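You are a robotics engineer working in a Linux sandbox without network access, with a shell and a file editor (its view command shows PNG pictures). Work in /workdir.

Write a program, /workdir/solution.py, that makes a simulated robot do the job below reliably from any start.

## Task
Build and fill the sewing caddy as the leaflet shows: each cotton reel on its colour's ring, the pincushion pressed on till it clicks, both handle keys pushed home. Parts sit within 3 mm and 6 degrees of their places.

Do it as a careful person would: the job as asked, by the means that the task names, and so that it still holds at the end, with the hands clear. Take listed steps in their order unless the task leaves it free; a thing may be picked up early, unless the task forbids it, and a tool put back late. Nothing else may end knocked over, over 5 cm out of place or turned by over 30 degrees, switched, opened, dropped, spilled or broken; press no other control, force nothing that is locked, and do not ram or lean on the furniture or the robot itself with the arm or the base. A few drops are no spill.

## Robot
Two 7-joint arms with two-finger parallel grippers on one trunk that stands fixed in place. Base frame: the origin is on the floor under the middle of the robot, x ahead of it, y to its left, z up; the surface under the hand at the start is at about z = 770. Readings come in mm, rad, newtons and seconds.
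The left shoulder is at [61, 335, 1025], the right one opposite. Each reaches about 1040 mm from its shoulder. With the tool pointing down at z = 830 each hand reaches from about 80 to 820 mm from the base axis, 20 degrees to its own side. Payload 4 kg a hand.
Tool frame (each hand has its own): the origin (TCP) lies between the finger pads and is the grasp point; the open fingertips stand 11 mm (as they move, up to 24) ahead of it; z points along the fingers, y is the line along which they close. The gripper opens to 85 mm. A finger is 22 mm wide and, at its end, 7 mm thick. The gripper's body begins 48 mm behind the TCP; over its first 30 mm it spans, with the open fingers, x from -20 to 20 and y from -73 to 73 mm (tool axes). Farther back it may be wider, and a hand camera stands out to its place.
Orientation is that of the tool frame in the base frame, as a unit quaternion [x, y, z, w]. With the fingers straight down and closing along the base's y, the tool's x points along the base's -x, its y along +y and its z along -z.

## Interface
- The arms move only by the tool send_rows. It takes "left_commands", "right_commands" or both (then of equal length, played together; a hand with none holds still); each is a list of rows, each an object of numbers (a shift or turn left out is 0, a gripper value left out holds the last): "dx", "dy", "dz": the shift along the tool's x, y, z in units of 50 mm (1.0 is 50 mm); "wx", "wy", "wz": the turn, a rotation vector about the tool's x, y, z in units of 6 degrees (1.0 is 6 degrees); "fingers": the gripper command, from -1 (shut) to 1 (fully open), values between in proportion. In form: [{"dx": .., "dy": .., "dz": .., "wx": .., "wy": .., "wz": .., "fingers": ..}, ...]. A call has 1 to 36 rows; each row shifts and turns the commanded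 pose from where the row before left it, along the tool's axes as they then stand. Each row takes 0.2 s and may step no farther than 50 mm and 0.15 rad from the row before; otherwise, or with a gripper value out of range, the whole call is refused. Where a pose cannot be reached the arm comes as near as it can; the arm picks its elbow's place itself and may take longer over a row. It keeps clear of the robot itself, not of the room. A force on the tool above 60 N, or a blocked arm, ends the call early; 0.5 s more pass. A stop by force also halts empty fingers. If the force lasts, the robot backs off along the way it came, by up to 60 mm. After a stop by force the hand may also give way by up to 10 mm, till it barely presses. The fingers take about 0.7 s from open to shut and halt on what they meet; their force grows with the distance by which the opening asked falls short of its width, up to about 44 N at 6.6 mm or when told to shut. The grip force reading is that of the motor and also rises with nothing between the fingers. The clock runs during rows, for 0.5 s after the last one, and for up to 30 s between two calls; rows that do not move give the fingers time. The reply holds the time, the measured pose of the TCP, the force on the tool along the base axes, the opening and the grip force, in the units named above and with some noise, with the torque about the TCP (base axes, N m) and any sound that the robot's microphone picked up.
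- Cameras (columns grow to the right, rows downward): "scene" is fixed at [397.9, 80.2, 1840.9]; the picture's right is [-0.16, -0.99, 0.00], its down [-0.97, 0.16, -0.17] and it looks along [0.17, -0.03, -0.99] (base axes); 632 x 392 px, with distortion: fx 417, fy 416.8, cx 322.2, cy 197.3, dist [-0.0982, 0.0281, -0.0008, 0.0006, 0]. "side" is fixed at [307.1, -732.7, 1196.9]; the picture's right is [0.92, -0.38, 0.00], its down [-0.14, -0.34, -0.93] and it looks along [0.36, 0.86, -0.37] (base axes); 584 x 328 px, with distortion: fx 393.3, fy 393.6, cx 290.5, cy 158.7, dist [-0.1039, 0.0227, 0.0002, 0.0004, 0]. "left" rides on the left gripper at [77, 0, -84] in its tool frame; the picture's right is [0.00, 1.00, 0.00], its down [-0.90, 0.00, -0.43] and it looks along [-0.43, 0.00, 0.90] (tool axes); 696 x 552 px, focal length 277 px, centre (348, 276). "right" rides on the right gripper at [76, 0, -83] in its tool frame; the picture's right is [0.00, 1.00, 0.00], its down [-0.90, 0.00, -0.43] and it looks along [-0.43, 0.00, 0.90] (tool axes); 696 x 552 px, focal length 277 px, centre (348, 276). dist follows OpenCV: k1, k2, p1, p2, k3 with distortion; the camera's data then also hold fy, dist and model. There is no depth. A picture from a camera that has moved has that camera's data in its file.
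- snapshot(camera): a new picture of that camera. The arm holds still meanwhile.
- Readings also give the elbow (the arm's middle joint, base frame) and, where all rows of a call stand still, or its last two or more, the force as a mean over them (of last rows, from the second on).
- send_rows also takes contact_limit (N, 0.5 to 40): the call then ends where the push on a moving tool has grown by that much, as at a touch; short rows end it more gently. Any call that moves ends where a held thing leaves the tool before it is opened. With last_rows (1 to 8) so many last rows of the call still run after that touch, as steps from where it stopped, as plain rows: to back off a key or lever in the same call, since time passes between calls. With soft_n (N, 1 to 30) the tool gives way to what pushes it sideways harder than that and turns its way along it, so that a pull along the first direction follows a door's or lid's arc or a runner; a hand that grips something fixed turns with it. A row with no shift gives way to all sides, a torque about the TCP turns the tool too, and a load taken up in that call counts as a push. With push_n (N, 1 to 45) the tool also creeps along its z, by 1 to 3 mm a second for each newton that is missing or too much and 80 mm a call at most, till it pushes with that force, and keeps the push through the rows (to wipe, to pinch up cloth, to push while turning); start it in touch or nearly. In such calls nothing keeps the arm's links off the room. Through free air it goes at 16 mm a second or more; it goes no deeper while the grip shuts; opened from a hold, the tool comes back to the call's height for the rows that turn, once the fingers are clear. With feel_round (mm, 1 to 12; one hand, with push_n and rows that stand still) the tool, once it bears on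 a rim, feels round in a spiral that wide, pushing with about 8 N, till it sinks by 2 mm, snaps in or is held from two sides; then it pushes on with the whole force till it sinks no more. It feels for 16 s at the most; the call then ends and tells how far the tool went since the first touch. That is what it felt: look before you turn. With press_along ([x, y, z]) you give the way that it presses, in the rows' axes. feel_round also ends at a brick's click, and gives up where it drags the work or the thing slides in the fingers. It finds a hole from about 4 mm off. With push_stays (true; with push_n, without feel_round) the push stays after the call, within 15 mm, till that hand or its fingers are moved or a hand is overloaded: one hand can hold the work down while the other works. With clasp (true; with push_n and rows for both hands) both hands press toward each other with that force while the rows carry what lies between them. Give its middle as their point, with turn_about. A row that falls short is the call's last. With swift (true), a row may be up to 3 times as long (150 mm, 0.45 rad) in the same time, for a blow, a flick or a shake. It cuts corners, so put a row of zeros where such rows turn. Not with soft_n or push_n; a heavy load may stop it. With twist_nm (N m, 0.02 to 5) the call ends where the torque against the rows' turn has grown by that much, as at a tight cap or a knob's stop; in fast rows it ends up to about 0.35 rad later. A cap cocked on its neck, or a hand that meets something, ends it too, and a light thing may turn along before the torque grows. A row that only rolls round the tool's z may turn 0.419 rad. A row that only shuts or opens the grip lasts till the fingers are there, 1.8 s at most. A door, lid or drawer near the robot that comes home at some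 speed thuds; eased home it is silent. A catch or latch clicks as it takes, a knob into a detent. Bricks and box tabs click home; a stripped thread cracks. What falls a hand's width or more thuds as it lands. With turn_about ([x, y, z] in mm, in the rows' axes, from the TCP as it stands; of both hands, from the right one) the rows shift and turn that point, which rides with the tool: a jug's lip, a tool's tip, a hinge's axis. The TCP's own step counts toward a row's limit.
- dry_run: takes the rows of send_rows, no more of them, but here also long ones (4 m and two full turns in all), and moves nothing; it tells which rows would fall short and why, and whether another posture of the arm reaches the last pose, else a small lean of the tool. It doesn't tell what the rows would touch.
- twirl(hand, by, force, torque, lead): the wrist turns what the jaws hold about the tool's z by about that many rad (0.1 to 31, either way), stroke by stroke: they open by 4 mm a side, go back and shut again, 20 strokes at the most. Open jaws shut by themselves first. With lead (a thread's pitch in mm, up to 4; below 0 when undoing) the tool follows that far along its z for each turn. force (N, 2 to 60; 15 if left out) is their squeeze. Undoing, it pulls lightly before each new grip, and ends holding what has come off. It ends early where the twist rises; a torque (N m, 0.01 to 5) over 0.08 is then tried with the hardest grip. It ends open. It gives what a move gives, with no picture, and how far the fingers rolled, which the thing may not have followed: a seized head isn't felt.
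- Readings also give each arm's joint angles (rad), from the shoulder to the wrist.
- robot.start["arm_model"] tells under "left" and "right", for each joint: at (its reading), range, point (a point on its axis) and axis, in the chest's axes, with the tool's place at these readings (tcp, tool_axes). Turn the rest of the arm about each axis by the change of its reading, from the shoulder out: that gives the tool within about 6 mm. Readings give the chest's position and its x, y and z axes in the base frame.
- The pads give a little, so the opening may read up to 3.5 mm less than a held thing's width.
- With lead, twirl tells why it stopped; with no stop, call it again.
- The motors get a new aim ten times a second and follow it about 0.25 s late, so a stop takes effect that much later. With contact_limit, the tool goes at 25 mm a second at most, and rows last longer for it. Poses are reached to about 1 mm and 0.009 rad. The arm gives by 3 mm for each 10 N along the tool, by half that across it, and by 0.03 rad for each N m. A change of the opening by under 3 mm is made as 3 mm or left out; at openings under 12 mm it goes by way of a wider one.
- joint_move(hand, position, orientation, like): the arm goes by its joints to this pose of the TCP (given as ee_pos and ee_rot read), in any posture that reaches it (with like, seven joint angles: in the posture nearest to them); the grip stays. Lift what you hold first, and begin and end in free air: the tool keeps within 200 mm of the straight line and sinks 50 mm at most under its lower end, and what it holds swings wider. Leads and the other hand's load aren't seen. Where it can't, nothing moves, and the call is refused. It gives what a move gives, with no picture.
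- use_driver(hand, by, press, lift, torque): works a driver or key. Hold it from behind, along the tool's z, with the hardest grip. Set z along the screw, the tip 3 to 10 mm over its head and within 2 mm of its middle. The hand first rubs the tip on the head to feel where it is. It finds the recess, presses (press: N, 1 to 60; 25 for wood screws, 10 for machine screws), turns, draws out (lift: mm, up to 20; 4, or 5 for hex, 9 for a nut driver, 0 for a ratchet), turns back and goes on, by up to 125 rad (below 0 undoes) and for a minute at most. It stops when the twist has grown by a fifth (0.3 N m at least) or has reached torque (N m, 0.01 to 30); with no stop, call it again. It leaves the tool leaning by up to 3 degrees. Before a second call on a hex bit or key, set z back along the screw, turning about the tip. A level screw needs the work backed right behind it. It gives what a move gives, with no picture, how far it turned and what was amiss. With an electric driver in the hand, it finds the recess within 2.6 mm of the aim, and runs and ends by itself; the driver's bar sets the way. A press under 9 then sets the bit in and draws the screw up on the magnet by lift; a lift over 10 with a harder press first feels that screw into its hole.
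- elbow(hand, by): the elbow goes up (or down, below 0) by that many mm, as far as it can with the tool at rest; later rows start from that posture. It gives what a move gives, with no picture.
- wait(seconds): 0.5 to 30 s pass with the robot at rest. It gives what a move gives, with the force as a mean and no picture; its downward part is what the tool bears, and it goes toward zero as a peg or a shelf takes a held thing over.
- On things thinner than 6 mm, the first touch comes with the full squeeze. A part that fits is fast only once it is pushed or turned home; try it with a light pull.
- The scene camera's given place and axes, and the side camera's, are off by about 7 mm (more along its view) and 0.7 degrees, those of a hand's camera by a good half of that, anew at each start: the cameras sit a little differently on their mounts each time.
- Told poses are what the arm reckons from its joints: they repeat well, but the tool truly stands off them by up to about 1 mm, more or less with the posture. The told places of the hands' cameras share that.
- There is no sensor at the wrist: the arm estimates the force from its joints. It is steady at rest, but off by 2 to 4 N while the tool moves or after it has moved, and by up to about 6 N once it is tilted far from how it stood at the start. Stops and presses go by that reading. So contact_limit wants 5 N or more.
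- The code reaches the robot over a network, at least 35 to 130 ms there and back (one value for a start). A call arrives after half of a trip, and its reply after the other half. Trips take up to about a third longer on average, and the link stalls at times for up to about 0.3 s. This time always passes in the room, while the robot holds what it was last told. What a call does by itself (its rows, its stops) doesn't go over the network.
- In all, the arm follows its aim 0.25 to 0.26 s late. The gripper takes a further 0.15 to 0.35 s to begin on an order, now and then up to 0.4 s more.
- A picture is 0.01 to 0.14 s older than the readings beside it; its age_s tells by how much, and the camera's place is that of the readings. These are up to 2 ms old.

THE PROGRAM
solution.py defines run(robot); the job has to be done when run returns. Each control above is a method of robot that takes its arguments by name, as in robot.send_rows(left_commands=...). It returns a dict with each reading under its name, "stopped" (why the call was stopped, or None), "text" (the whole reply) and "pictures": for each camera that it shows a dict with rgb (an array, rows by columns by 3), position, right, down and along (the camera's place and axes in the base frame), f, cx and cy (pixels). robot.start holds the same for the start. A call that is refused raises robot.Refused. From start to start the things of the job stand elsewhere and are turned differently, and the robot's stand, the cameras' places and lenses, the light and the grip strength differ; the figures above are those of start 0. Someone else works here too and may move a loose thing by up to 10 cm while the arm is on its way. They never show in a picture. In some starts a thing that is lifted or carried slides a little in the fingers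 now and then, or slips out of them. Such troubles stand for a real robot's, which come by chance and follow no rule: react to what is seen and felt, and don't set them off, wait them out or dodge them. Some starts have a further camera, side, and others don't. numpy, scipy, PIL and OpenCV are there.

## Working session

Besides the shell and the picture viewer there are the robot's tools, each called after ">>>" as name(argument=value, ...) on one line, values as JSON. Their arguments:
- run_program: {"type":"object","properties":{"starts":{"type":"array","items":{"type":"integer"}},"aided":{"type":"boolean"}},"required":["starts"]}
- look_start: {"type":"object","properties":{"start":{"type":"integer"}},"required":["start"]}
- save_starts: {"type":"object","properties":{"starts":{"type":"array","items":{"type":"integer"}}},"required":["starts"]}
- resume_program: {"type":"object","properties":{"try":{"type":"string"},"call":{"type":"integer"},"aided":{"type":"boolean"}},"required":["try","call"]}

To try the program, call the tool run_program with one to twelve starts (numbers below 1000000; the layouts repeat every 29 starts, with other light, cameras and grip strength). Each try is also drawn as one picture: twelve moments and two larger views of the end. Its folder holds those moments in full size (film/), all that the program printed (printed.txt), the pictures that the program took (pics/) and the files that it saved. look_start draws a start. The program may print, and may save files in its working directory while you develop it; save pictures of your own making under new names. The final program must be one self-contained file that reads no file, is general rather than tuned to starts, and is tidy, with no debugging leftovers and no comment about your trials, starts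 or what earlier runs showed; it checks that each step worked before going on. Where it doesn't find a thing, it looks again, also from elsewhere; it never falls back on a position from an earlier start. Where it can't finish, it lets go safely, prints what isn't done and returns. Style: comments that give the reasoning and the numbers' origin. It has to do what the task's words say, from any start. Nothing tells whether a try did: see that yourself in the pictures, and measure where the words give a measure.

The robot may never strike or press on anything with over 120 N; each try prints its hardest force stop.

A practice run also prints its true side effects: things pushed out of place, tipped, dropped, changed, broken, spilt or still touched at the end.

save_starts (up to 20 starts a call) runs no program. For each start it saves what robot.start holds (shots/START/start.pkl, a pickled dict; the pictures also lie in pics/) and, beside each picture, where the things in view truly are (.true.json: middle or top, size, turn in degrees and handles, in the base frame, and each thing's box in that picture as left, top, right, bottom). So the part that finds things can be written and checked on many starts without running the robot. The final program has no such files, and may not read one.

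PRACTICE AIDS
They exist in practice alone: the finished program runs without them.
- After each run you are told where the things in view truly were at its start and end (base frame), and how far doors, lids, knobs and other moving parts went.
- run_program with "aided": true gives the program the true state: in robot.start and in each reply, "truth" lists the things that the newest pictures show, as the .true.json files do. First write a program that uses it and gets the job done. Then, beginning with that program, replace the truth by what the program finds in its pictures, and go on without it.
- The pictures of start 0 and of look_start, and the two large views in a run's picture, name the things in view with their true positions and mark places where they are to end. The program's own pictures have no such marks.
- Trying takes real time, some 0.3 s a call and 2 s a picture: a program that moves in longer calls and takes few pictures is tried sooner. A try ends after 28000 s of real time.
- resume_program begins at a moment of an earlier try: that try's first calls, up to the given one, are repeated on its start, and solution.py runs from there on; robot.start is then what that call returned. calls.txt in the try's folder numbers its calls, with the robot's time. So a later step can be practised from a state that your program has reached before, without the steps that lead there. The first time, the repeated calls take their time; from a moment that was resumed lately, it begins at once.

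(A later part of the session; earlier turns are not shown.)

View /workdir/tmp/s0_scene.png

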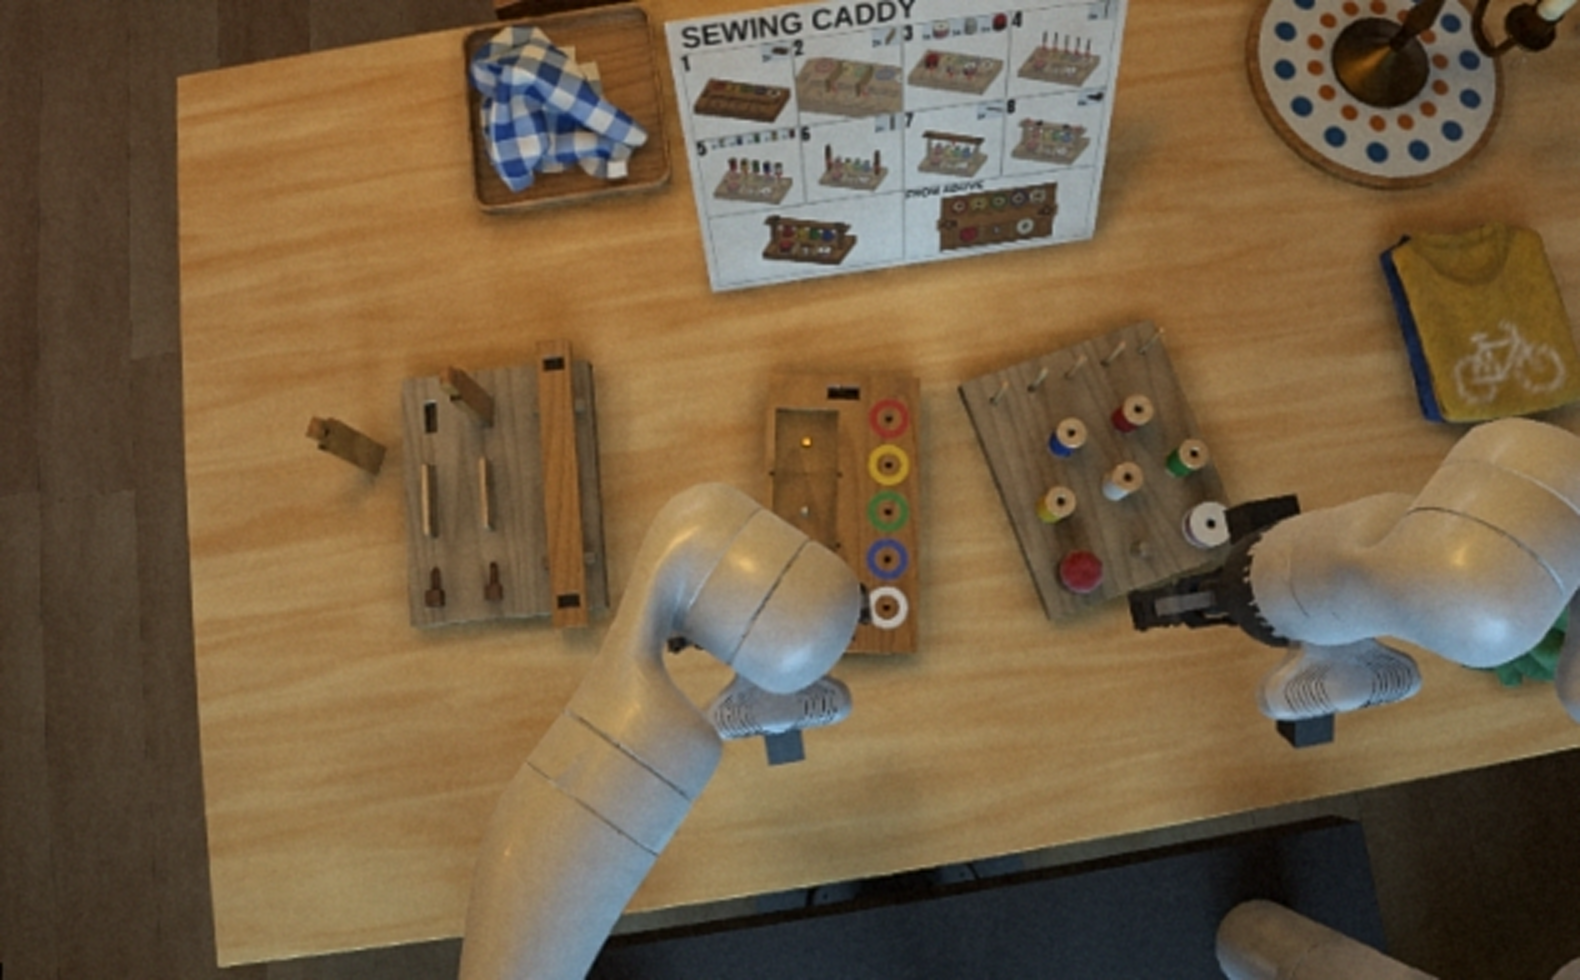

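View /workdir/tmp/m0.png

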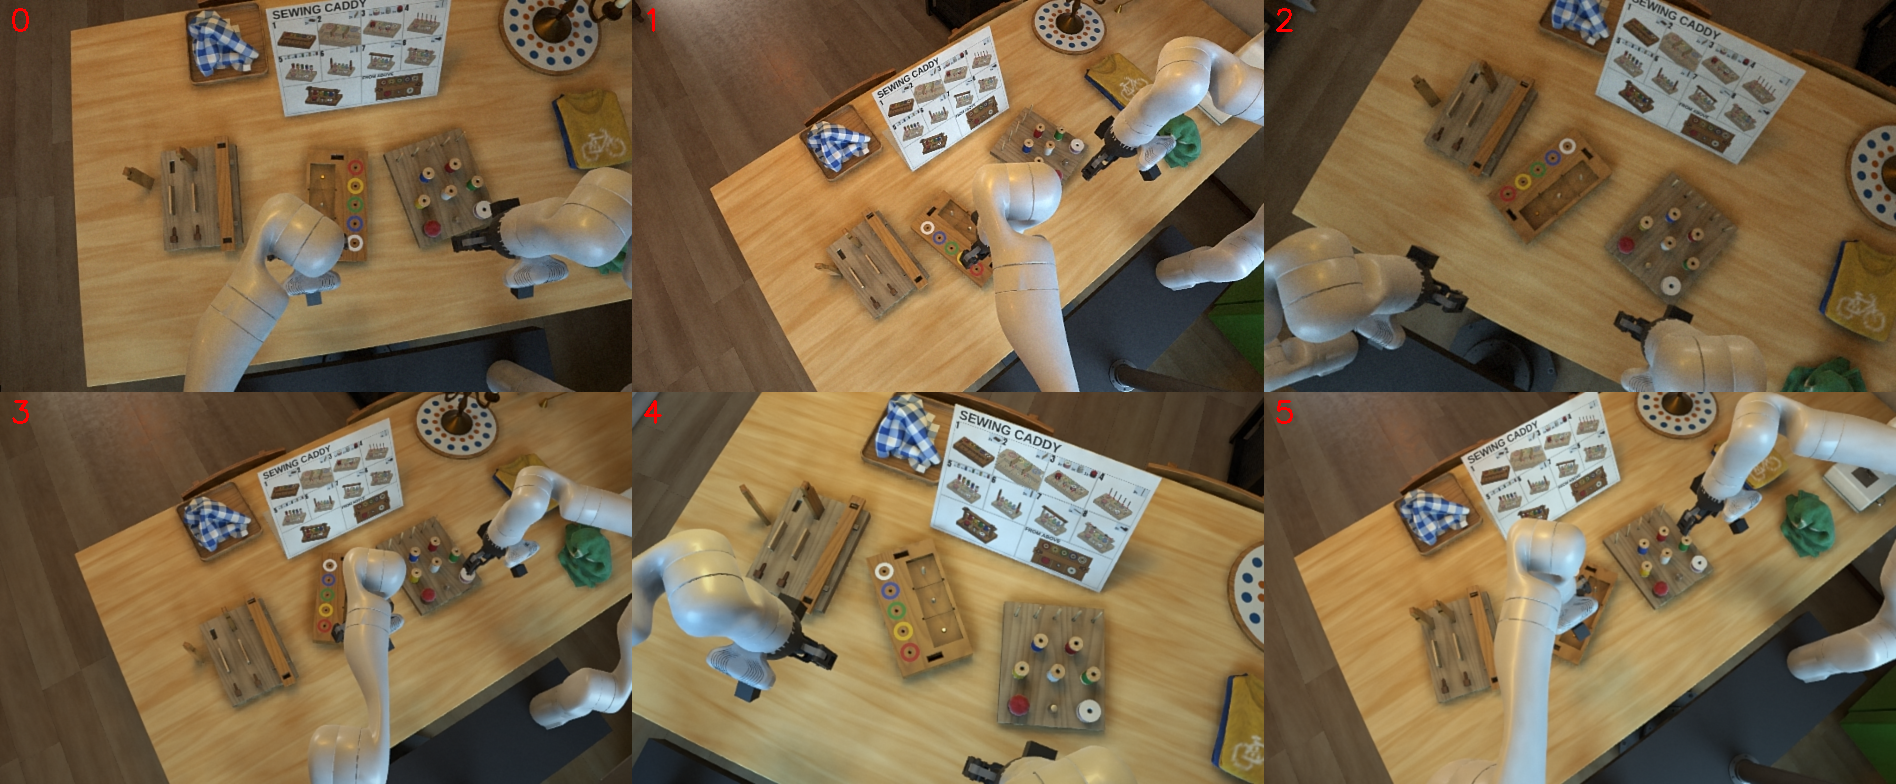

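View /workdir/tmp/m1.png

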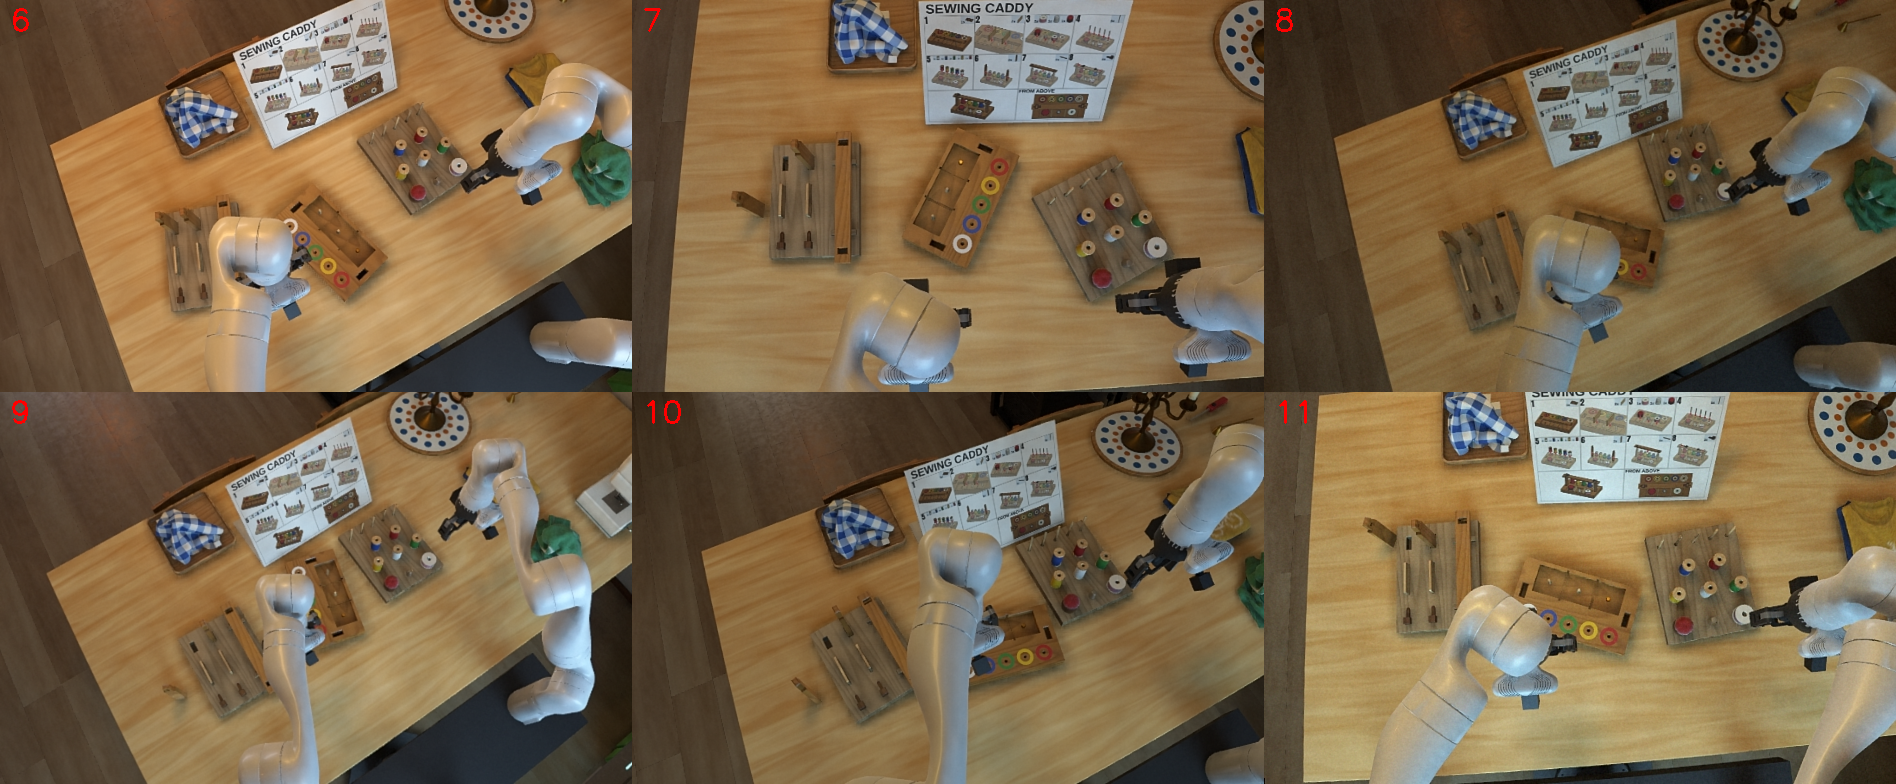

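View /workdir/tmp/m3.png

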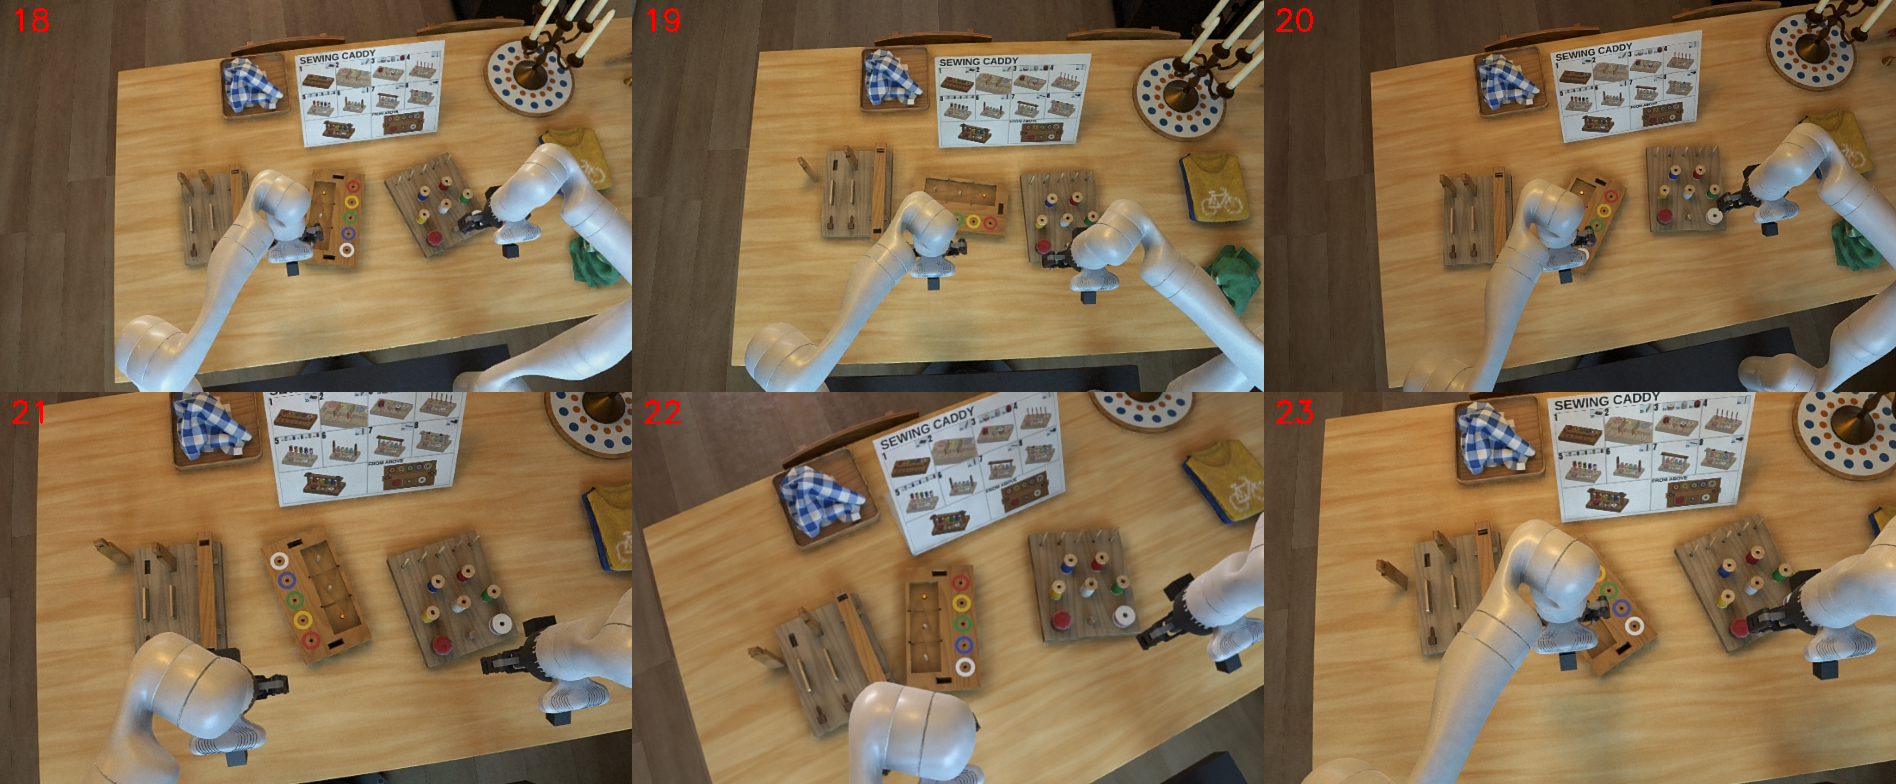

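```bash
cd /workdir; python3 -c "
import json
for s in range(29):
    T={}
    for c in ['scene','left','right','side']:
        d=json.load(open(f'shots/{s}/pics/000_{c}.true.json'))
        for t in d['things']:
            T[(t['name'],tuple(t['centre']))]=t
    o=[]
    for n in ['sewing caddy base','caddy handle bar','caddy upright','red cotton reel']:
        for k,t in T.items():
            if k[0]==n: o.append('%s %s %d'%(n.split()[-1][:4],','.join('%d'%v for v in t['centre']),t['yaw']))
    print(s,len(T),' | '.join(o), set(k[0] for k in T)-{'sewing caddy base','caddy handle bar','caddy upright','red cotton reel','caddy divider','handle key','spool pin','yellow cotton reel','green cotton reel','blue cotton reel'})
"
```

```text
0 16 base 562,27,795 170 | bar 634,301,812 -3 | upri 695,504,845 -114 | upri 722,375,851 -93 | reel 612,-278,820 -79 set()
1 16 base 546,133,795 13 | bar 640,315,812 2 | upri 688,502,845 144 | upri 722,396,851 -88 | reel 673,-288,820 -74 set()
2 16 base 663,27,795 -24 | bar 747,208,812 -2 | upri 735,416,845 64 | upri 834,283,851 -92 | reel 698,-349,820 -107 set()
3 16 base 630,5,795 -35 | bar 624,254,812 -4 | upri 678,453,845 -53 | upri 714,326,851 -94 | reel 632,-317,820 -91 set()
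4 16 base 650,26,795 41 | bar 688,251,812 1 | upri 717,454,845 140 | upri 771,331,851 -89 | reel 683,-314,820 -73 set()
5 16 base 562,130,795 -58 | bar 624,373,812 -15 | upri 743,483,851 -105 | upri 727,426,851 -105 | reel 593,-206,820 -90 set()
6 16 base 555,62,795 17 | bar 649,301,812 -17 | upri 771,408,851 -107 | upri 754,350,851 -107 | reel 696,-300,820 -84 set()
7 16 base 677,107,795 152 | bar 685,368,812 0 | upri 667,565,845 85 | upri 770,447,851 -90 | reel 646,-224,820 -65 set()
8 16 base 550,33,795 51 | bar 611,264,812 -2 | upri 701,399,851 -92 | upri 699,339,851 -92 | reel 690,-313,820 -100 set()
9 16 base 643,-19,795 -14 | bar 629,244,812 -2 | upri 619,479,845 154 | upri 717,319,851 -92 | reel 695,-316,820 -90 set()
10 16 base 560,13,795 78 | bar 684,255,812 8 | upri 634,476,845 108 | upri 758,344,851 -82 | reel 706,-309,820 -91 set()
11 16 base 563,12,795 69 | bar 660,262,812 0 | upri 761,449,845 -107 | upri 745,340,851 -90 | reel 635,-323,820 -84 set()
12 16 base 570,-45,795 -73 | bar 660,162,812 0 | upri 713,349,845 32 | upri 799,226,845 10 | reel 648,-401,820 -104 set()
13 16 base 639,-5,795 72 | bar 637,224,812 -2 | upri 650,438,845 69 | upri 725,299,851 -92 | reel 661,-376,820 -79 set()
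14 16 base 693,-95,795 -173 | bar 653,155,812 -13 | upri 709,407,845 -14 | upri 753,212,851 -103 | reel 630,-396,820 -78 set()
15 16 base 679,84,795 69 | bar 661,345,812 -11 | upri 770,465,851 -101 | upri 758,406,851 -101 | reel 617,-245,820 -89 set()
16 16 base 612,-4,795 -10 | bar 670,251,812 0 | upri 624,450,845 73 | upri 529,362,845 174 | reel 596,-313,820 -84 set()
17 16 base 553,2,795 -33 | bar 676,246,812 -1 | upri 672,453,845 50 | upri 762,322,851 -91 | reel 594,-336,820 -59 set()
18 16 base 581,-31,795 166 | bar 630,239,812 0 | upri 714,377,851 -90 | upri 714,317,851 -90 | reel 629,-365,820 -72 set()
19 16 base 635,22,795 81 | bar 682,251,812 -2 | upri 741,453,845 -68 | upri 769,327,851 -92 | reel 632,-313,820 -88 set()
20 16 base 570,64,795 143 | bar 619,294,812 -6 | upri 718,422,851 -96 | upri 712,363,851 -96 | reel 641,-295,820 -99 set()
21 16 base 650,-29,795 14 | bar 672,207,812 -2 | upri 789,401,845 -169 | upri 759,282,851 -92 | reel 644,-364,820 -79 set()
22 16 base 683,-11,795 157 | bar 710,162,812 0 | upri 764,354,845 168 | upri 795,240,851 -90 | reel 658,-397,820 -111 set()
23 16 base 616,30,795 -152 | bar 682,249,812 3 | upri 716,452,845 -95 | upri 763,331,851 -87 | reel 676,-343,820 -72 set()
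24 16 base 560,-2,795 6 | bar 670,294,812 -5 | upri 766,425,851 -95 | upri 761,365,851 -95 | reel 624,-312,820 -80 set()
25 16 base 646,66,795 103 | bar 608,300,812 -16 | upri 727,411,851 -106 | upri 711,353,851 -106 | reel 636,-303,820 -85 set()
26 16 base 618,147,795 173 | bar 727,295,812 -1 | upri 730,494,845 -56 | upri 813,372,851 -91 | reel 613,-240,820 -96 set()
27 16 base 629,1,795 -138 | bar 713,259,812 -5 | upri 808,390,851 -95 | upri 804,330,851 -95 | reel 681,-336,820 -75 set()
28 16 base 558,32,795 -135 | bar 659,250,812 2 | upri 622,479,845 114 | upri 740,331,851 -88 | reel 617,-318,820 -79 set()
```

```bash
cd /workdir; cat > geo.py <<'E'
import numpy as np, cv2, pickle, json
def ray(cam,uv):
    uv=np.atleast_2d(np.asarray(uv,float))
    K=np.array([[cam['f'],0,cam['cx']],[0,cam.get('fy',cam['f']),cam['cy']],[0,0,1]])
    d=np.asarray(cam.get('dist',np.zeros(5)),float)
    n=cv2.undistortPoints(uv.reshape(-1,1,2),K,d).reshape(-1,2)
    R=np.array([cam['right'],cam['down'],cam['along']],float)
    return np.c_[n,np.ones(len(n))]@R
def onplane(cam,uv,z):
    r=ray(cam,uv);p=np.asarray(cam['position'],float)
    return p+r*((z-p[2])/r[:,2])[:,None]
def tri(obs):
    A=np.zeros((3,3));b=np.zeros(3)
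    for cam,uv in obs:
        r=ray(cam,uv)[0];r/=np.linalg.norm(r)
        M=np.eye(3)-np.outer(r,r);A+=M;b+=M@np.asarray(cam['position'],float)
    return np.linalg.solve(A,b)
E
python3 -c "
from geo import *
d=pickle.load(open('shots/0/start.pkl','rb'))['pictures']
print(onplane(d['scene'],[(285,116),(438,96)],772))
print(tri([(d['scene'],(267,8)),(d['side'],(392,68))]))
print(tri([(d['scene'],(438,96)),(d['side'],(463,241))]))
"
```

```text
[[ 817.937251    114.60516607  772.        ]
 [ 810.25830951 -308.84292716  772.        ]]
[ 950.86536836  113.29966219 1048.28602263]
[ 808.51519868 -304.74197826  802.12983587]
```

```bash
cd /workdir; cat > explib.py <<'E'
import numpy as np, pickle, math
from scipy.spatial.transform import Rotation as Rot
def down(yaw_deg=0.0,pitch=0.0):
    R0=np.diag([-1.,1,-1])
    return Rot.from_euler('z',yaw_deg,degrees=True).as_matrix()@Rot.from_euler('y',-pitch,degrees=True).as_matrix()@R0
class Arm:
    def __init__(s,robot,side):
        s.r=robot;s.side=side;s.take(robot.start);s.sync();s.n=0
    def take(s,rep):
        s.rep=rep
        s.p=np.array(rep[s.side+'_ee_pos'],float);s.R=Rot.from_quat(rep[s.side+'_ee_rot']).as_matrix()
        s.F=np.array(rep[s.side+'_wrist_force'],float);s.w=rep[s.side+'_gripper_width']
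    def sync(s): s.cp=s.p.copy();s.cR=s.R.copy()
    def rows(s,p0,R0,p1,R1,step=40,fingers=None):
        rv=Rot.from_matrix(R0.T@R1).as_rotvec()
        n=max(1,int(math.ceil(max(np.linalg.norm(p1-p0)/step,np.linalg.norm(rv)/0.14))))
        out=[];R=R0
        for i in range(n):
            d=R.T@(p1-p0)/n/50;w=np.degrees(rv/n)/6
            row=dict(dx=d[0],dy=d[1],dz=d[2],wx=w[0],wy=w[1],wz=w[2])
            if fingers is not None: row['fingers']=fingers
            out.append({k:float(v) for k,v in row.items()});R=R@Rot.from_rotvec(rv/n).as_matrix()
        return out
    def go(s,p,R=None,step=40,fingers=None,**kw):
        p=np.array(p,float);R=s.cR if R is None else R
        rows=s.rows(s.cp,s.cR,p,R,step,fingers)
        for i in range(0,len(rows),36):
            rep=s.r.send_rows(**{s.side+'_commands':rows[i:i+36]},**kw)
            s.take(rep)
            if rep['stopped']: break
        s.cp=p;s.cR=R
        print(s.side,'go',p.round(1),'err',(s.p-p).round(1),'rot',np.degrees(Rot.from_matrix(R.T@s.R).as_rotvec()).round(2),'F',s.F,'w',s.w,'stop',rep['stopped'],list(rep.get('pictures',{})),'t',rep['time_s'],rep[s.side+'_joint angles'])
        if rep['stopped']: print(rep['text']);s.sync()
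        return rep
    def snap(s,name,cam=None):
        rep=s.r.snapshot(camera=cam or s.side);s.take(rep)
        pic=rep['pictures'][cam or s.side]
        pickle.dump(dict(pic=pic,p=s.p,R=s.R,w=s.w,truth=rep.get('truth')),open(name+'.pkl','wb'))
        return pic
E
cat explib.py > solution.py; cat >> solution.py <<'E'
CAM=np.array([77,0,-84.])
def run(robot):
    L=Arm(robot,'left');Rr=Arm(robot,'right')
    rep=L.go([450,420,1080],down(0))
    print(rep['text'])
    print({k:v for k,v in rep.items() if k not in('text','pictures')})
    R=down(0,38)
    n=np.array([-0.9,0,0.44]);up=np.array([0.44,0,0.9]);c=np.array([883,-97,910.])
    Rr.go([550,-100,1100],R)
    k=0
    for v in (60,-10):
        for y in (-150,-50,50,150):
            cam=c+np.array([0,y,0])+up*(v-30)+n*175
            Rr.go(cam-R@CAM,R);Rr.snap('leaf%d'%k);k+=1
    cam=c+up*(-60)+n*290
    Rr.go(cam-R@CAM,R);Rr.snap('leaf%d'%k)
    Rr.go([550,-100,1100],R)
    R=down(0,-25.5)
    Rr.go([530,27,1000],R);Rr.snap('base_top')
    Rr.go([560,-240,1020],R);Rr.snap('rtray_top')
    Rr.go([560,-240,920],down(0));Rr.snap('rtray_obl')
    Rr.go([450,-350,1080],down(0))
    L.go([600,380,1050],R);L.snap('ltray_top')
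    L.go([560,400,900],down(0));L.snap('ltray_obl')
    L.go([560,400,1050],down(0))
    L.snap('scene','scene')
E
```

```text
(no output)
```

>>> run_program(starts=[0], aided=true)

```text
start 0: the program crashed; ended at 7 s after 4 calls; force stops 0; side effects: none; picture: runs/003_start0/film.png
truly, at the start (base frame, mm): sewing caddy base middle [562.0, 27.0, 795.0], turned 170.0 degrees; caddy divider middle [635.0, 439.0, 802.0], turned -93.0 degrees; caddy upright middle [695.0, 504.0, 845.0], turned -114.0 degrees; handle key middle [547.0, 443.0, 803.0], turned -3.0 degrees; caddy divider middle [632.0, 379.0, 802.0], turned -93.0 degrees; caddy upright middle [722.0, 375.0, 851.0], turned -93.0 degrees; handle key middle [544.0, 383.0, 803.0], turned -3.0 degrees; caddy handle bar middle [634.0, 301.0, 812.0], turned -3.0 degrees; spool pin middle [653.0, -148.0, 817.0], turned -79.0 degrees; red cotton reel middle [612.0, -278.0, 820.0], turned -79.0 degrees; spool pin middle [661.0, -189.0, 817.0], turned -79.0 degrees; yellow cotton reel middle [533.0, -183.0, 820.0], turned -79.0 degrees; spool pin middle [669.0, -231.0, 817.0], turned -79.0 degrees; green cotton reel middle [560.0, -325.0, 820.0], turned -79.0 degrees; spool pin middle [677.0, -272.0, 817.0], turned -79.0 degrees; blue cotton reel middle [598.0, -207.0, 820.0], turned -79.0 degrees
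truly, at the end (base frame, mm): sewing caddy base middle [562.0, 27.0, 795.0], turned 170.0 degrees; caddy divider middle [635.0, 439.0, 802.0], turned -93.0 degrees; caddy upright middle [695.0, 504.0, 845.0], turned -114.0 degrees; handle key middle [547.0, 443.0, 803.0], turned -3.0 degrees; caddy divider middle [632.0, 379.0, 802.0], turned -93.0 degrees; caddy upright middle [722.0, 375.0, 851.0], turned -93.0 degrees; handle key middle [544.0, 383.0, 803.0], turned -3.0 degrees; caddy handle bar middle [634.0, 301.0, 812.0], turned -3.0 degrees; spool pin middle [653.0, -148.0, 817.0], turned -79.0 degrees; red cotton reel middle [612.0, -278.0, 820.0], turned -79.0 degrees; spool pin middle [661.0, -189.0, 817.0], turned -79.0 degrees; yellow cotton reel middle [533.0, -183.0, 820.0], turned -79.0 degrees; spool pin middle [669.0, -231.0, 817.0], turned -79.0 degrees; green cotton reel middle [560.0, -325.0, 820.0], turned -79.0 degrees; spool pin middle [677.0, -272.0, 817.0], turned -79.0 degrees; blue cotton reel middle [598.0, -207.0, 820.0], turned -79.0 degrees
, {'name': 'handle key', 'centre': [544.0, 383.0, 803.0], 'size': [40.0, 16.0, 15.0], 'yaw': -3.0, 'tilt': 0, 'foot_top_z': [796.0, 811.0]}, {'name': 'caddy handle bar', 'centre': [634.0, 301.0, 812.0], 'size': [296.0, 34.0, 12.0], 'yaw': -3.0, 'tilt': 0, 'foot_top_z': [806.0, 818.0]}, {'name': 'spool pin', 'centre': [653.0, -148.0, 817.0], 'size': [6.0, 6.0, 85.0], 'yaw': -79.0, 'tilt': 0, 'foot_top_z': [775.0, 860.0]}, {'name': 'red cotton reel', 'centre': [612.0, -278.0, 820.0], 'size': [30.0, 29.0, 52.0], 'yaw': -79.0, 'tilt': 0, 'foot_top_z': [794.0, 846.0]}, {'name': 'spool pin', 'centre': [661.0, -189.0, 817.0], 'size': [6.0, 6.0, 85.0], 'yaw': -79.0, 'tilt': 0, 'foot_top_z': [775.0, 860.0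]}, {'name': 'yellow cotton reel', 'centre': [533.0, -183.0, 820.0], 'size': [30.0, 29.0, 52.0], 'yaw': -79.0, 'tilt': 0, 'foot_top_z': [794.0, 846.0]}, {'name': 'spool pin', 'centre': [669.0, -231.0, 817.0], 'size': [6.0, 6.0, 85.0], 'yaw': -79.0, 'tilt': 0, 'foot_top_z': [775.0, 860.0]}, {'name': 'green cotton reel', 'centre': [560.0, -325.0, 820.0], 'size': [30.0, 29.0, 52.0], 'yaw': -79.0, 'tilt': 0, 'foot_top_z': [794.0, 846.0]}, {'name': 'spool pin', 'centre': [677.0, -272.0, 817.0], 'size': [6.0, 6.0, 85.0], 'yaw': -79.0, 'tilt': 0, 'foot_top_z': [775.0, 860.0]}, {'name': 'blue cotton reel', 'centre': [598.0, -207.0, 820.0], 'size': [30.0, 29.0, 52.0], 'yaw': -79.0, 'tilt': 0, 'foot_top_z': [794.0, 846.0]}]}
right go [ 550. -100. 1100.] err [ 0.3 -0.9 -0.3] rot [0.15 0.44 0.07] F [0.5 1.7 1.1] w 85.3 stop None [] t 4.6 [-0.11, 0.337, -1.019, 1.658, 0.932, 1.004, 1.913]
right go [ 851.1 -247.   995.2] err [ 0.3 -0.3 -0.2] rot [ 0.   -0.07  0.  ] F [ 1.4 -1.4  1.6] w 85.3 stop None [] t 7.4 [-0.199, 0.948, -0.874, 1.002, 1.079, 0.887, 2.466]
Traceback (most recent call last):
  File "solution.py", line 53, in run
    Rr.go(cam-R@CAM,R);Rr.snap('leaf%d'%k);k+=1
                       ~~~~~~~^^^^^^^^^^^^
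  File "solution.py", line 36, in snap
    rep=s.r.snapshot(camera=cam or s.side);s.take(rep)
                                           ~~~~~~^^^^^
  File "solution.py", line 11, in take
    s.p=np.array(rep[s.side+'_ee_pos'],float);s.R=Rot.from_quat(rep[s.side+'_ee_rot']).as_matrix()
                 ~~~^^^^^^^^^^^^^^^^^^
KeyError: 'right_ee_pos'
```

```bash
cd /workdir; ls runs/003_start0 runs/003_start0/*/; cut -c1-700 runs/003_start0/printed.txt | head -30; cat runs/003_start0/calls.txt | cut -c1-300
```

```text
runs/003_start0:
calls.txt
film
film.png
pics
printed.txt
solution.py

runs/003_start0/film/:
00_0s.png
01_0s.png
02_0s.png
03_7s.png
04_7s.png
05_7s.png
06_7s.png
07_7s.png
08_7s.png
09_7s.png
10_7s.png
11_7s.png

runs/003_start0/pics/:
000_left.json
000_left.png
000_right.json
000_right.png
000_scene.json
000_scene.png
000_side.json
000_side.png
005_right.json
005_right.png
left go [ 450.  420. 1080.] err [ 0.8 -0.6  0.3] rot [ 0.    0.   -0.11] F [2.2 0.2 0. ] w 85.3 stop None [] t 3.1 [-0.934, 0.363, -1.014, 1.48, 0.309, 1.468, 3.06]
time_s: 3.1
left_ee_pos: [450.8, 419.4, 1080.3]
left_ee_rot: [-0.001, 1.0, 0.0, 0.0]
left_wrist_force: [2.2, 0.2, 0.0]
left_moment: [0.01, 0.43, -0.03]
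left_gripper_width: 85.3
left_grasp_force: 0.0
left_joint angles: [-0.934, 0.363, -1.014, 1.48, 0.309, 1.468, 3.06]
left_elbow: [138.9, 451.1, 1419.9]
right_ee_pos: [411.1, -205.8, 1111.6]
right_ee_rot: [0.0, 1.0, 0.0, 0.0]
right_wrist_force: [0.0, -1.1, 1.1]
right_moment: [0.17, -0.02, 0.01]
right_gripper_width: 85.3
right_grasp_force: 0.0
right_joint angles: [-0.562, 0.36, -1.279, 1.47, 0.342, 1.564, 2.44]
right_elbow: [175.1, -413.9, 1420.9]
left joints allow a turn about the tool's z of: [0.698, -6.283]
chest position: [0.1, -0.2, 1024.9]
chest axes: [[1.0, 0.0, 0.0], [0.0, 1.0, 0.0], [0.0, 0.0, 1.0]]
{'stopped': None, 'time_s': 3.1, 'left_ee_pos': [450.8, 419.4, 1080.3], 'left_ee_rot': [-0.001, 1.0, 0.0, 0.0], 'left_wrist_force': [2.2, 0.2, 0.0], 'left_moment': [0.01, 0.43, -0.03], 'left_gripper_width': 85.3, 'left_grasp_force': 0.0, 'left_joint angles': [-0.934, 0.363, -1.014, 1.48, 0.309, 1.468, 3.06], 'left_elbow': [138.9, 451.1, 1419.9], 'right_ee_pos': [411.1, -205.8, 1111.6], 'right_ee_rot': [0.0, 1.0, 0.0, 0.0], 'right_wrist_force': [0.0, -1.1, 1.1], 'right_moment': [0.17, -0.02, 0.01], 'right_gripper_width': 85.3, 'right_grasp_force': 0.0, 'right_joint angles': [-0.562, 0.36, -1.279, 1.47, 0.342, 1.564, 2.44], 'right_elbow': [175.1, -413.9, 1420.9], "left joints allow a turn abou
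right go [ 550. -100. 1100.] err [ 0.3 -0.9 -0.3] rot [0.15 0.44 0.07] F [0.5 1.7 1.1] w 85.3 stop None [] t 4.6 [-0.11, 0.337, -1.019, 1.658, 0.932, 1.004, 1.913]
right go [ 851.1 -247.   995.2] err [ 0.3 -0.3 -0.2] rot [ 0.   -0.07  0.  ] F [ 1.4 -1.4  1.6] w 85.3 stop None [] t 7.4 [-0.199, 0.948, -0.874, 1.002, 1.079, 0.887, 2.466]
Traceback (most recent call last):
  File "solution.py", line 53, in run
1 3.1 s send_rows
2 4.6 s send_rows
3 7.4 s send_rows
4 7.5 s snapshot
```

```bash
cd /workdir; python3 - <<'E'
s=open('explib.py').read()
s=s.replace("rep=s.r.snapshot(camera=cam or s.side);s.take(rep)","rep=s.r.snapshot(camera=cam or s.side)")
s=s.replace("        print(s.side,'go'","        log(s.side,'go'").replace("print(rep['text'])","log(rep['text'])")
s=s.replace("def down(","def log(*a):\n    with open('log.txt','a') as f: print(*a,file=f)\ndef down(")
open('explib.py','w').write(s)
t=open('solution.py').read()
t=t[t.index('CAM=np'):].replace("    print(rep['text'])\n","").replace("    print({k:v for k,v in rep.items() if k not in('text','pictures')})\n","")
open('solution.py','w').write(s+t)
E
```

```text
(no output)
```

>>> run_program(starts=[0])

```text
start 0: the program ran to its end; ended at 41 s after 34 calls; force stops 0; side effects: none; picture: runs/004_start0/film.png
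truly, at the start (base frame, mm): sewing caddy base middle [562.0, 27.0, 795.0], turned 170.0 degrees; caddy divider middle [635.0, 439.0, 802.0], turned -93.0 degrees; caddy upright middle [695.0, 504.0, 845.0], turned -114.0 degrees; handle key middle [547.0, 443.0, 803.0], turned -3.0 degrees; caddy divider middle [632.0, 379.0, 802.0], turned -93.0 degrees; caddy upright middle [722.0, 375.0, 851.0], turned -93.0 degrees; handle key middle [544.0, 383.0, 803.0], turned -3.0 degrees; caddy handle bar middle [634.0, 301.0, 812.0], turned -3.0 degrees; spool pin middle [653.0, -148.0, 817.0], turned -79.0 degrees; red cotton reel middle [612.0, -278.0, 820.0], turned -79.0 degrees; spool pin middle [661.0, -189.0, 817.0], turned -79.0 degrees; yellow cotton reel middle [533.0, -183.0, 820.0], turned -79.0 degrees; spool pin middle [669.0, -231.0, 817.0], turned -79.0 degrees; green cotton reel middle [560.0, -325.0, 820.0], turned -79.0 degrees; spool pin middle [677.0, -272.0, 817.0], turned -79.0 degrees; blue cotton reel middle [598.0, -207.0, 820.0], turned -79.0 degrees
truly, at the end (base frame, mm): sewing caddy base middle [562.0, 27.0, 795.0], turned 170.0 degrees; caddy divider middle [635.0, 439.0, 802.0], turned -93.0 degrees; caddy upright middle [695.0, 504.0, 845.0], turned -114.0 degrees; handle key middle [547.0, 443.0, 803.0], turned -3.0 degrees; caddy divider middle [632.0, 379.0, 802.0], turned -93.0 degrees; caddy upright middle [722.0, 375.0, 851.0], turned -93.0 degrees; handle key middle [544.0, 383.0, 803.0], turned -3.0 degrees; caddy handle bar middle [634.0, 301.0, 812.0], turned -3.0 degrees; spool pin middle [653.0, -148.0, 817.0], turned -79.0 degrees; red cotton reel middle [612.0, -278.0, 820.0], turned -79.0 degrees; spool pin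 middle [661.0, -189.0, 817.0], turned -79.0 degrees; yellow cotton reel middle [533.0, -183.0, 820.0], turned -79.0 degrees; spool pin middle [669.0, -231.0, 817.0], turned -79.0 degrees; green cotton reel middle [560.0, -325.0, 820.0], turned -79.0 degrees; spool pin middle [677.0, -272.0, 817.0], turned -79.0 degrees; blue cotton reel middle [598.0, -207.0, 820.0], turned -79.0 degrees
```

```bash
cd /workdir; ls runs/004_start0; cut -c1-200 runs/004_start0/log.txt; cat >> geo.py <<'E'
def proj(cam,P):
    P=np.atleast_2d(np.asarray(P,float))
    R=np.array([cam['right'],cam['down'],cam['along']],float)
    c=(P-np.asarray(cam['position'],float))@R.T
    x=c[:,0]/c[:,2];y=c[:,1]/c[:,2]
    if 'dist' in cam:
        k1,k2,p1,p2,k3=cam['dist'];r2=x*x+y*y;g=1+k1*r2+k2*r2*r2+k3*r2**3
        x,y=x*g+2*p1*x*y+p2*(r2+2*x*x),y*g+p1*(r2+2*y*y)+2*p2*x*y
    return np.c_[x*cam['f']+cam['cx'],y*cam.get('fy',cam['f'])+cam['cy']]
def load(f): return pickle.load(open(f,'rb'))
E
python3 -c "
from geo import *
ims=[load(f'runs/004_start0/leaf{k}.pkl')['pic']['rgb'][::-1,::-1,::-1][150:] for k in (3,2,1,0,7,6,5,4)]
cv2.imwrite('tmp/a.png',cv2.resize(np.hstack([ims[0],ims[2]]),None,fx=1.4,fy=1.4,interpolation=cv2.INTER_CUBIC))
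cv2.imwrite('tmp/b.png',cv2.resize(np.hstack([ims[5],ims[7]]),None,fx=1.4,fy=1.4,interpolation=cv2.INTER_CUBIC))
"
```

```text
base_top.pkl
calls.txt
film
film.png
leaf0.pkl
leaf1.pkl
leaf2.pkl
leaf3.pkl
leaf4.pkl
leaf5.pkl
leaf6.pkl
leaf7.pkl
leaf8.pkl
log.txt
ltray_obl.pkl
ltray_top.pkl
pics
printed.txt
rtray_obl.pkl
rtray_top.pkl
scene.pkl
solution.py
left go [ 450.  420. 1080.] err [ 0.8 -0.6  0.3] rot [ 0.    0.   -0.11] F [2.2 0.2 0. ] w 85.3 stop None [] t 3.1 [-0.934, 0.363, -1.014, 1.48, 0.309, 1.468, 3.06]
right go [ 550. -100. 1100.] err [ 0.3 -0.9 -0.3] rot [0.15 0.44 0.07] F [0.5 1.7 1.1] w 85.3 stop None [] t 4.6 [-0.11, 0.337, -1.019, 1.658, 0.932, 1.004, 1.913]
right go [ 851.1 -247.   995.2] err [ 0.3 -0.3 -0.2] rot [ 0.   -0.07  0.  ] F [ 1.4 -1.4  1.6] w 85.3 stop None [] t 7.4 [-0.199, 0.948, -0.874, 1.002, 1.079, 0.887, 2.466]
right go [ 851.1 -147.   995.2] err [ 0.2 -1.1 -0.4] rot [-0.11 -0.07  0.04] F [1.2 0.  0.5] w 85.3 stop None [] t 9.4 [0.007, 0.986, -0.834, 0.885, 1.115, 0.969, 2.365]
right go [851.1 -47.  995.2] err [ 0.8 -0.9  0.7] rot [-0.11 -0.03  0.04] F [-0.3  0.9  1. ] w 85.3 stop None [] t 11.4 [0.244, 1.072, -0.778, 0.628, 1.112, 1.084, 2.363]
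right go [851.1  53.  995.2] err [ -0.5 -12.8   0.8] rot [-0.25 -0.28 -0.03] F [ 0.9 -2.2  0.8] w 85.3 stop None [] t 13.0 [0.541, 1.272, -0.742, 0.049, 1.089, 1.265, 2.562]
right go [ 820.3 -247.   932.2] err [ -0.2 -11.4  -1.5] rot [-0.15 -0.28 -0.07] F [ 1.9 -2.1  1.6] w 85.3 stop None [] t 16.6 [-0.244, 0.916, -0.768, 1.265, 1.168, 0.679, 2.264]
right go [ 820.3 -147.   932.2] err [  0.4 -12.5  -1.2] rot [ 0.   -0.28  0.  ] F [ 0.9 -1.7  1.7] w 85.3 stop None [] t 17.9 [-0.037, 0.949, -0.735, 1.168, 1.199, 0.777, 2.14]
right go [820.3 -47.  932.2] err [ -0.8 -12.8  -0.3] rot [-0.11 -0.28  0.04] F [ 0.  -1.1  1.5] w 85.3 stop None [] t 19.9 [0.175, 1.014, -0.698, 0.99, 1.182, 0.885, 2.105]
right go [820.3  53.  932.2] err [ -1.6 -12.6  -0.7] rot [-0.11 -0.17  0.04] F [ 2.4 -0.7 -1.1] w 85.3 stop None [] t 21.3 [0.393, 1.143, -0.703, 0.667, 1.176, 1.038, 2.159]
right go [708.  -97.  964.8] err [ -0.8 -12.1  -1.6] rot [-0.11 -0.28  0.04] F [ 0.6 -2.1  3. ] w 85.3 stop None [] t 23.8 [0.037, 0.719, -0.714, 1.503, 1.232, 0.771, 1.841]
right go [ 550. -100. 1100.] err [ -2.1 -13.1  -2.1] rot [-0.15 -0.43 -0.07] F [-0.8 -0.5  1.1] w 85.3 stop None [] t 25.7 [-0.12, 0.283, -0.956, 1.709, 0.888, 0.922, 1.948]
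right go [ 530.   27. 1000.] err [ -1.6 -20.7   2.8] rot [-0.22 -4.07 -0.05] F [2.2 2.3 1.5] w 85.3 stop None [] t 29.3 [0.469, 1.042, -0.305, 0.38, 0.037, 2.035, 2.487]
right go [ 560. -240. 1020.] err [ -3.3 -20.8   3.2] rot [-0.53 -4.18 -0.24] F [2.5 1.6 2.6] w 85.3 stop None [] t 31.3 [0.002, 0.808, -0.286, 0.805, 0.115, 1.911, 2.922]
right go [ 560. -240.  920.] err [  3.7 -20.    4.3] rot [-0.23 -4.24 -0.11] F [ 2.6  0.6 -1. ] w 85.3 stop None [] t 32.9 [-0.255, 0.621, -0.646, 1.541, 0.436, 1.047, 2.646]
right go [ 450. -350. 1080.] err [ -7.  -20.2  -4.7] rot [-0.34 -4.13 -0.11] F [ 1.5 -0.2  0. ] w 85.3 stop None [] t 34.9 [-0.862, 0.225, -0.923, 1.606, 0.183, 1.33, 3.063]
left go [ 600.  380. 1050.] err [-32.3   8.5   6.3] rot [ 0.05 -5.46 -0.22] F [-0.3 -0.9 -0.4] w 85.3 stop None [] t 37.9 [-0.258, 0.859, -0.559, 0.649, 0.389, 2.054, 3.06]
left go [560. 400. 900.] err [-17.5   7.3   3. ] rot [-0.23 -5.5   0.  ] F [ 2.4 -0.5  0.1] w 85.3 stop None [] t 39.6 [-0.824, 0.82, -1.164, 1.658, 0.855, 1.136, 2.592]
left go [ 560.  400. 1050.] err [-32.3   8.1   2.9] rot [ 0.23 -5.62  0.  ] F [ 0.5  0.3 -0.3] w 85.3 stop None [] t 41.2 [-0.895, 0.644, -1.312, 1.412, 0.653, 1.452, 2.763]
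```

View /workdir/tmp/a.png

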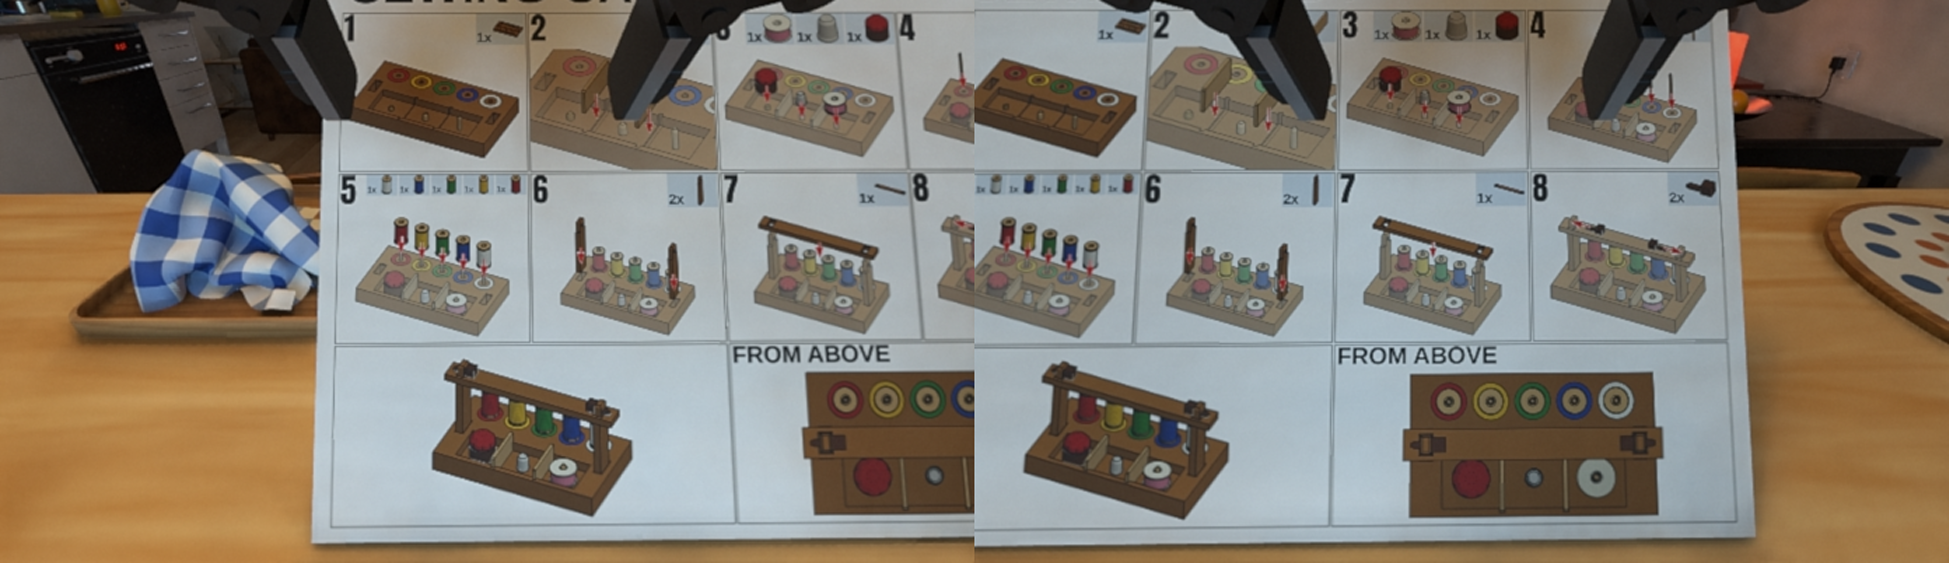

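```bash
cd /workdir; python3 -c "
from geo import *
g=lambda k:load(f'runs/004_start0/leaf{k}.pkl')['pic']['rgb'][::-1,::-1,::-1][150:]
a=g(1)[0:370,120:560]
cv2.imwrite('tmp/a.png',cv2.resize(a,None,fx=3.6,fy=3.6,interpolation=cv2.INTER_CUBIC))
ims=[load(f'runs/004_start0/{k}.pkl')['pic']['rgb'][::-1,::-1,::-1] for k in ('base_top','rtray_top','rtray_obl','ltray_top','ltray_obl')]
cv2.imwrite('tmp/b.png',cv2.resize(np.hstack([ims[0][150:],ims[2][150:]]),None,fx=1.4,fy=1.4,interpolation=cv2.INTER_CUBIC))
cv2.imwrite('tmp/c.png',cv2.resize(np.hstack([ims[3][100:],ims[4][100:]]),None,fx=1.4,fy=1.4,interpolation=cv2.INTER_CUBIC))
"
```

```text
(no output)
```

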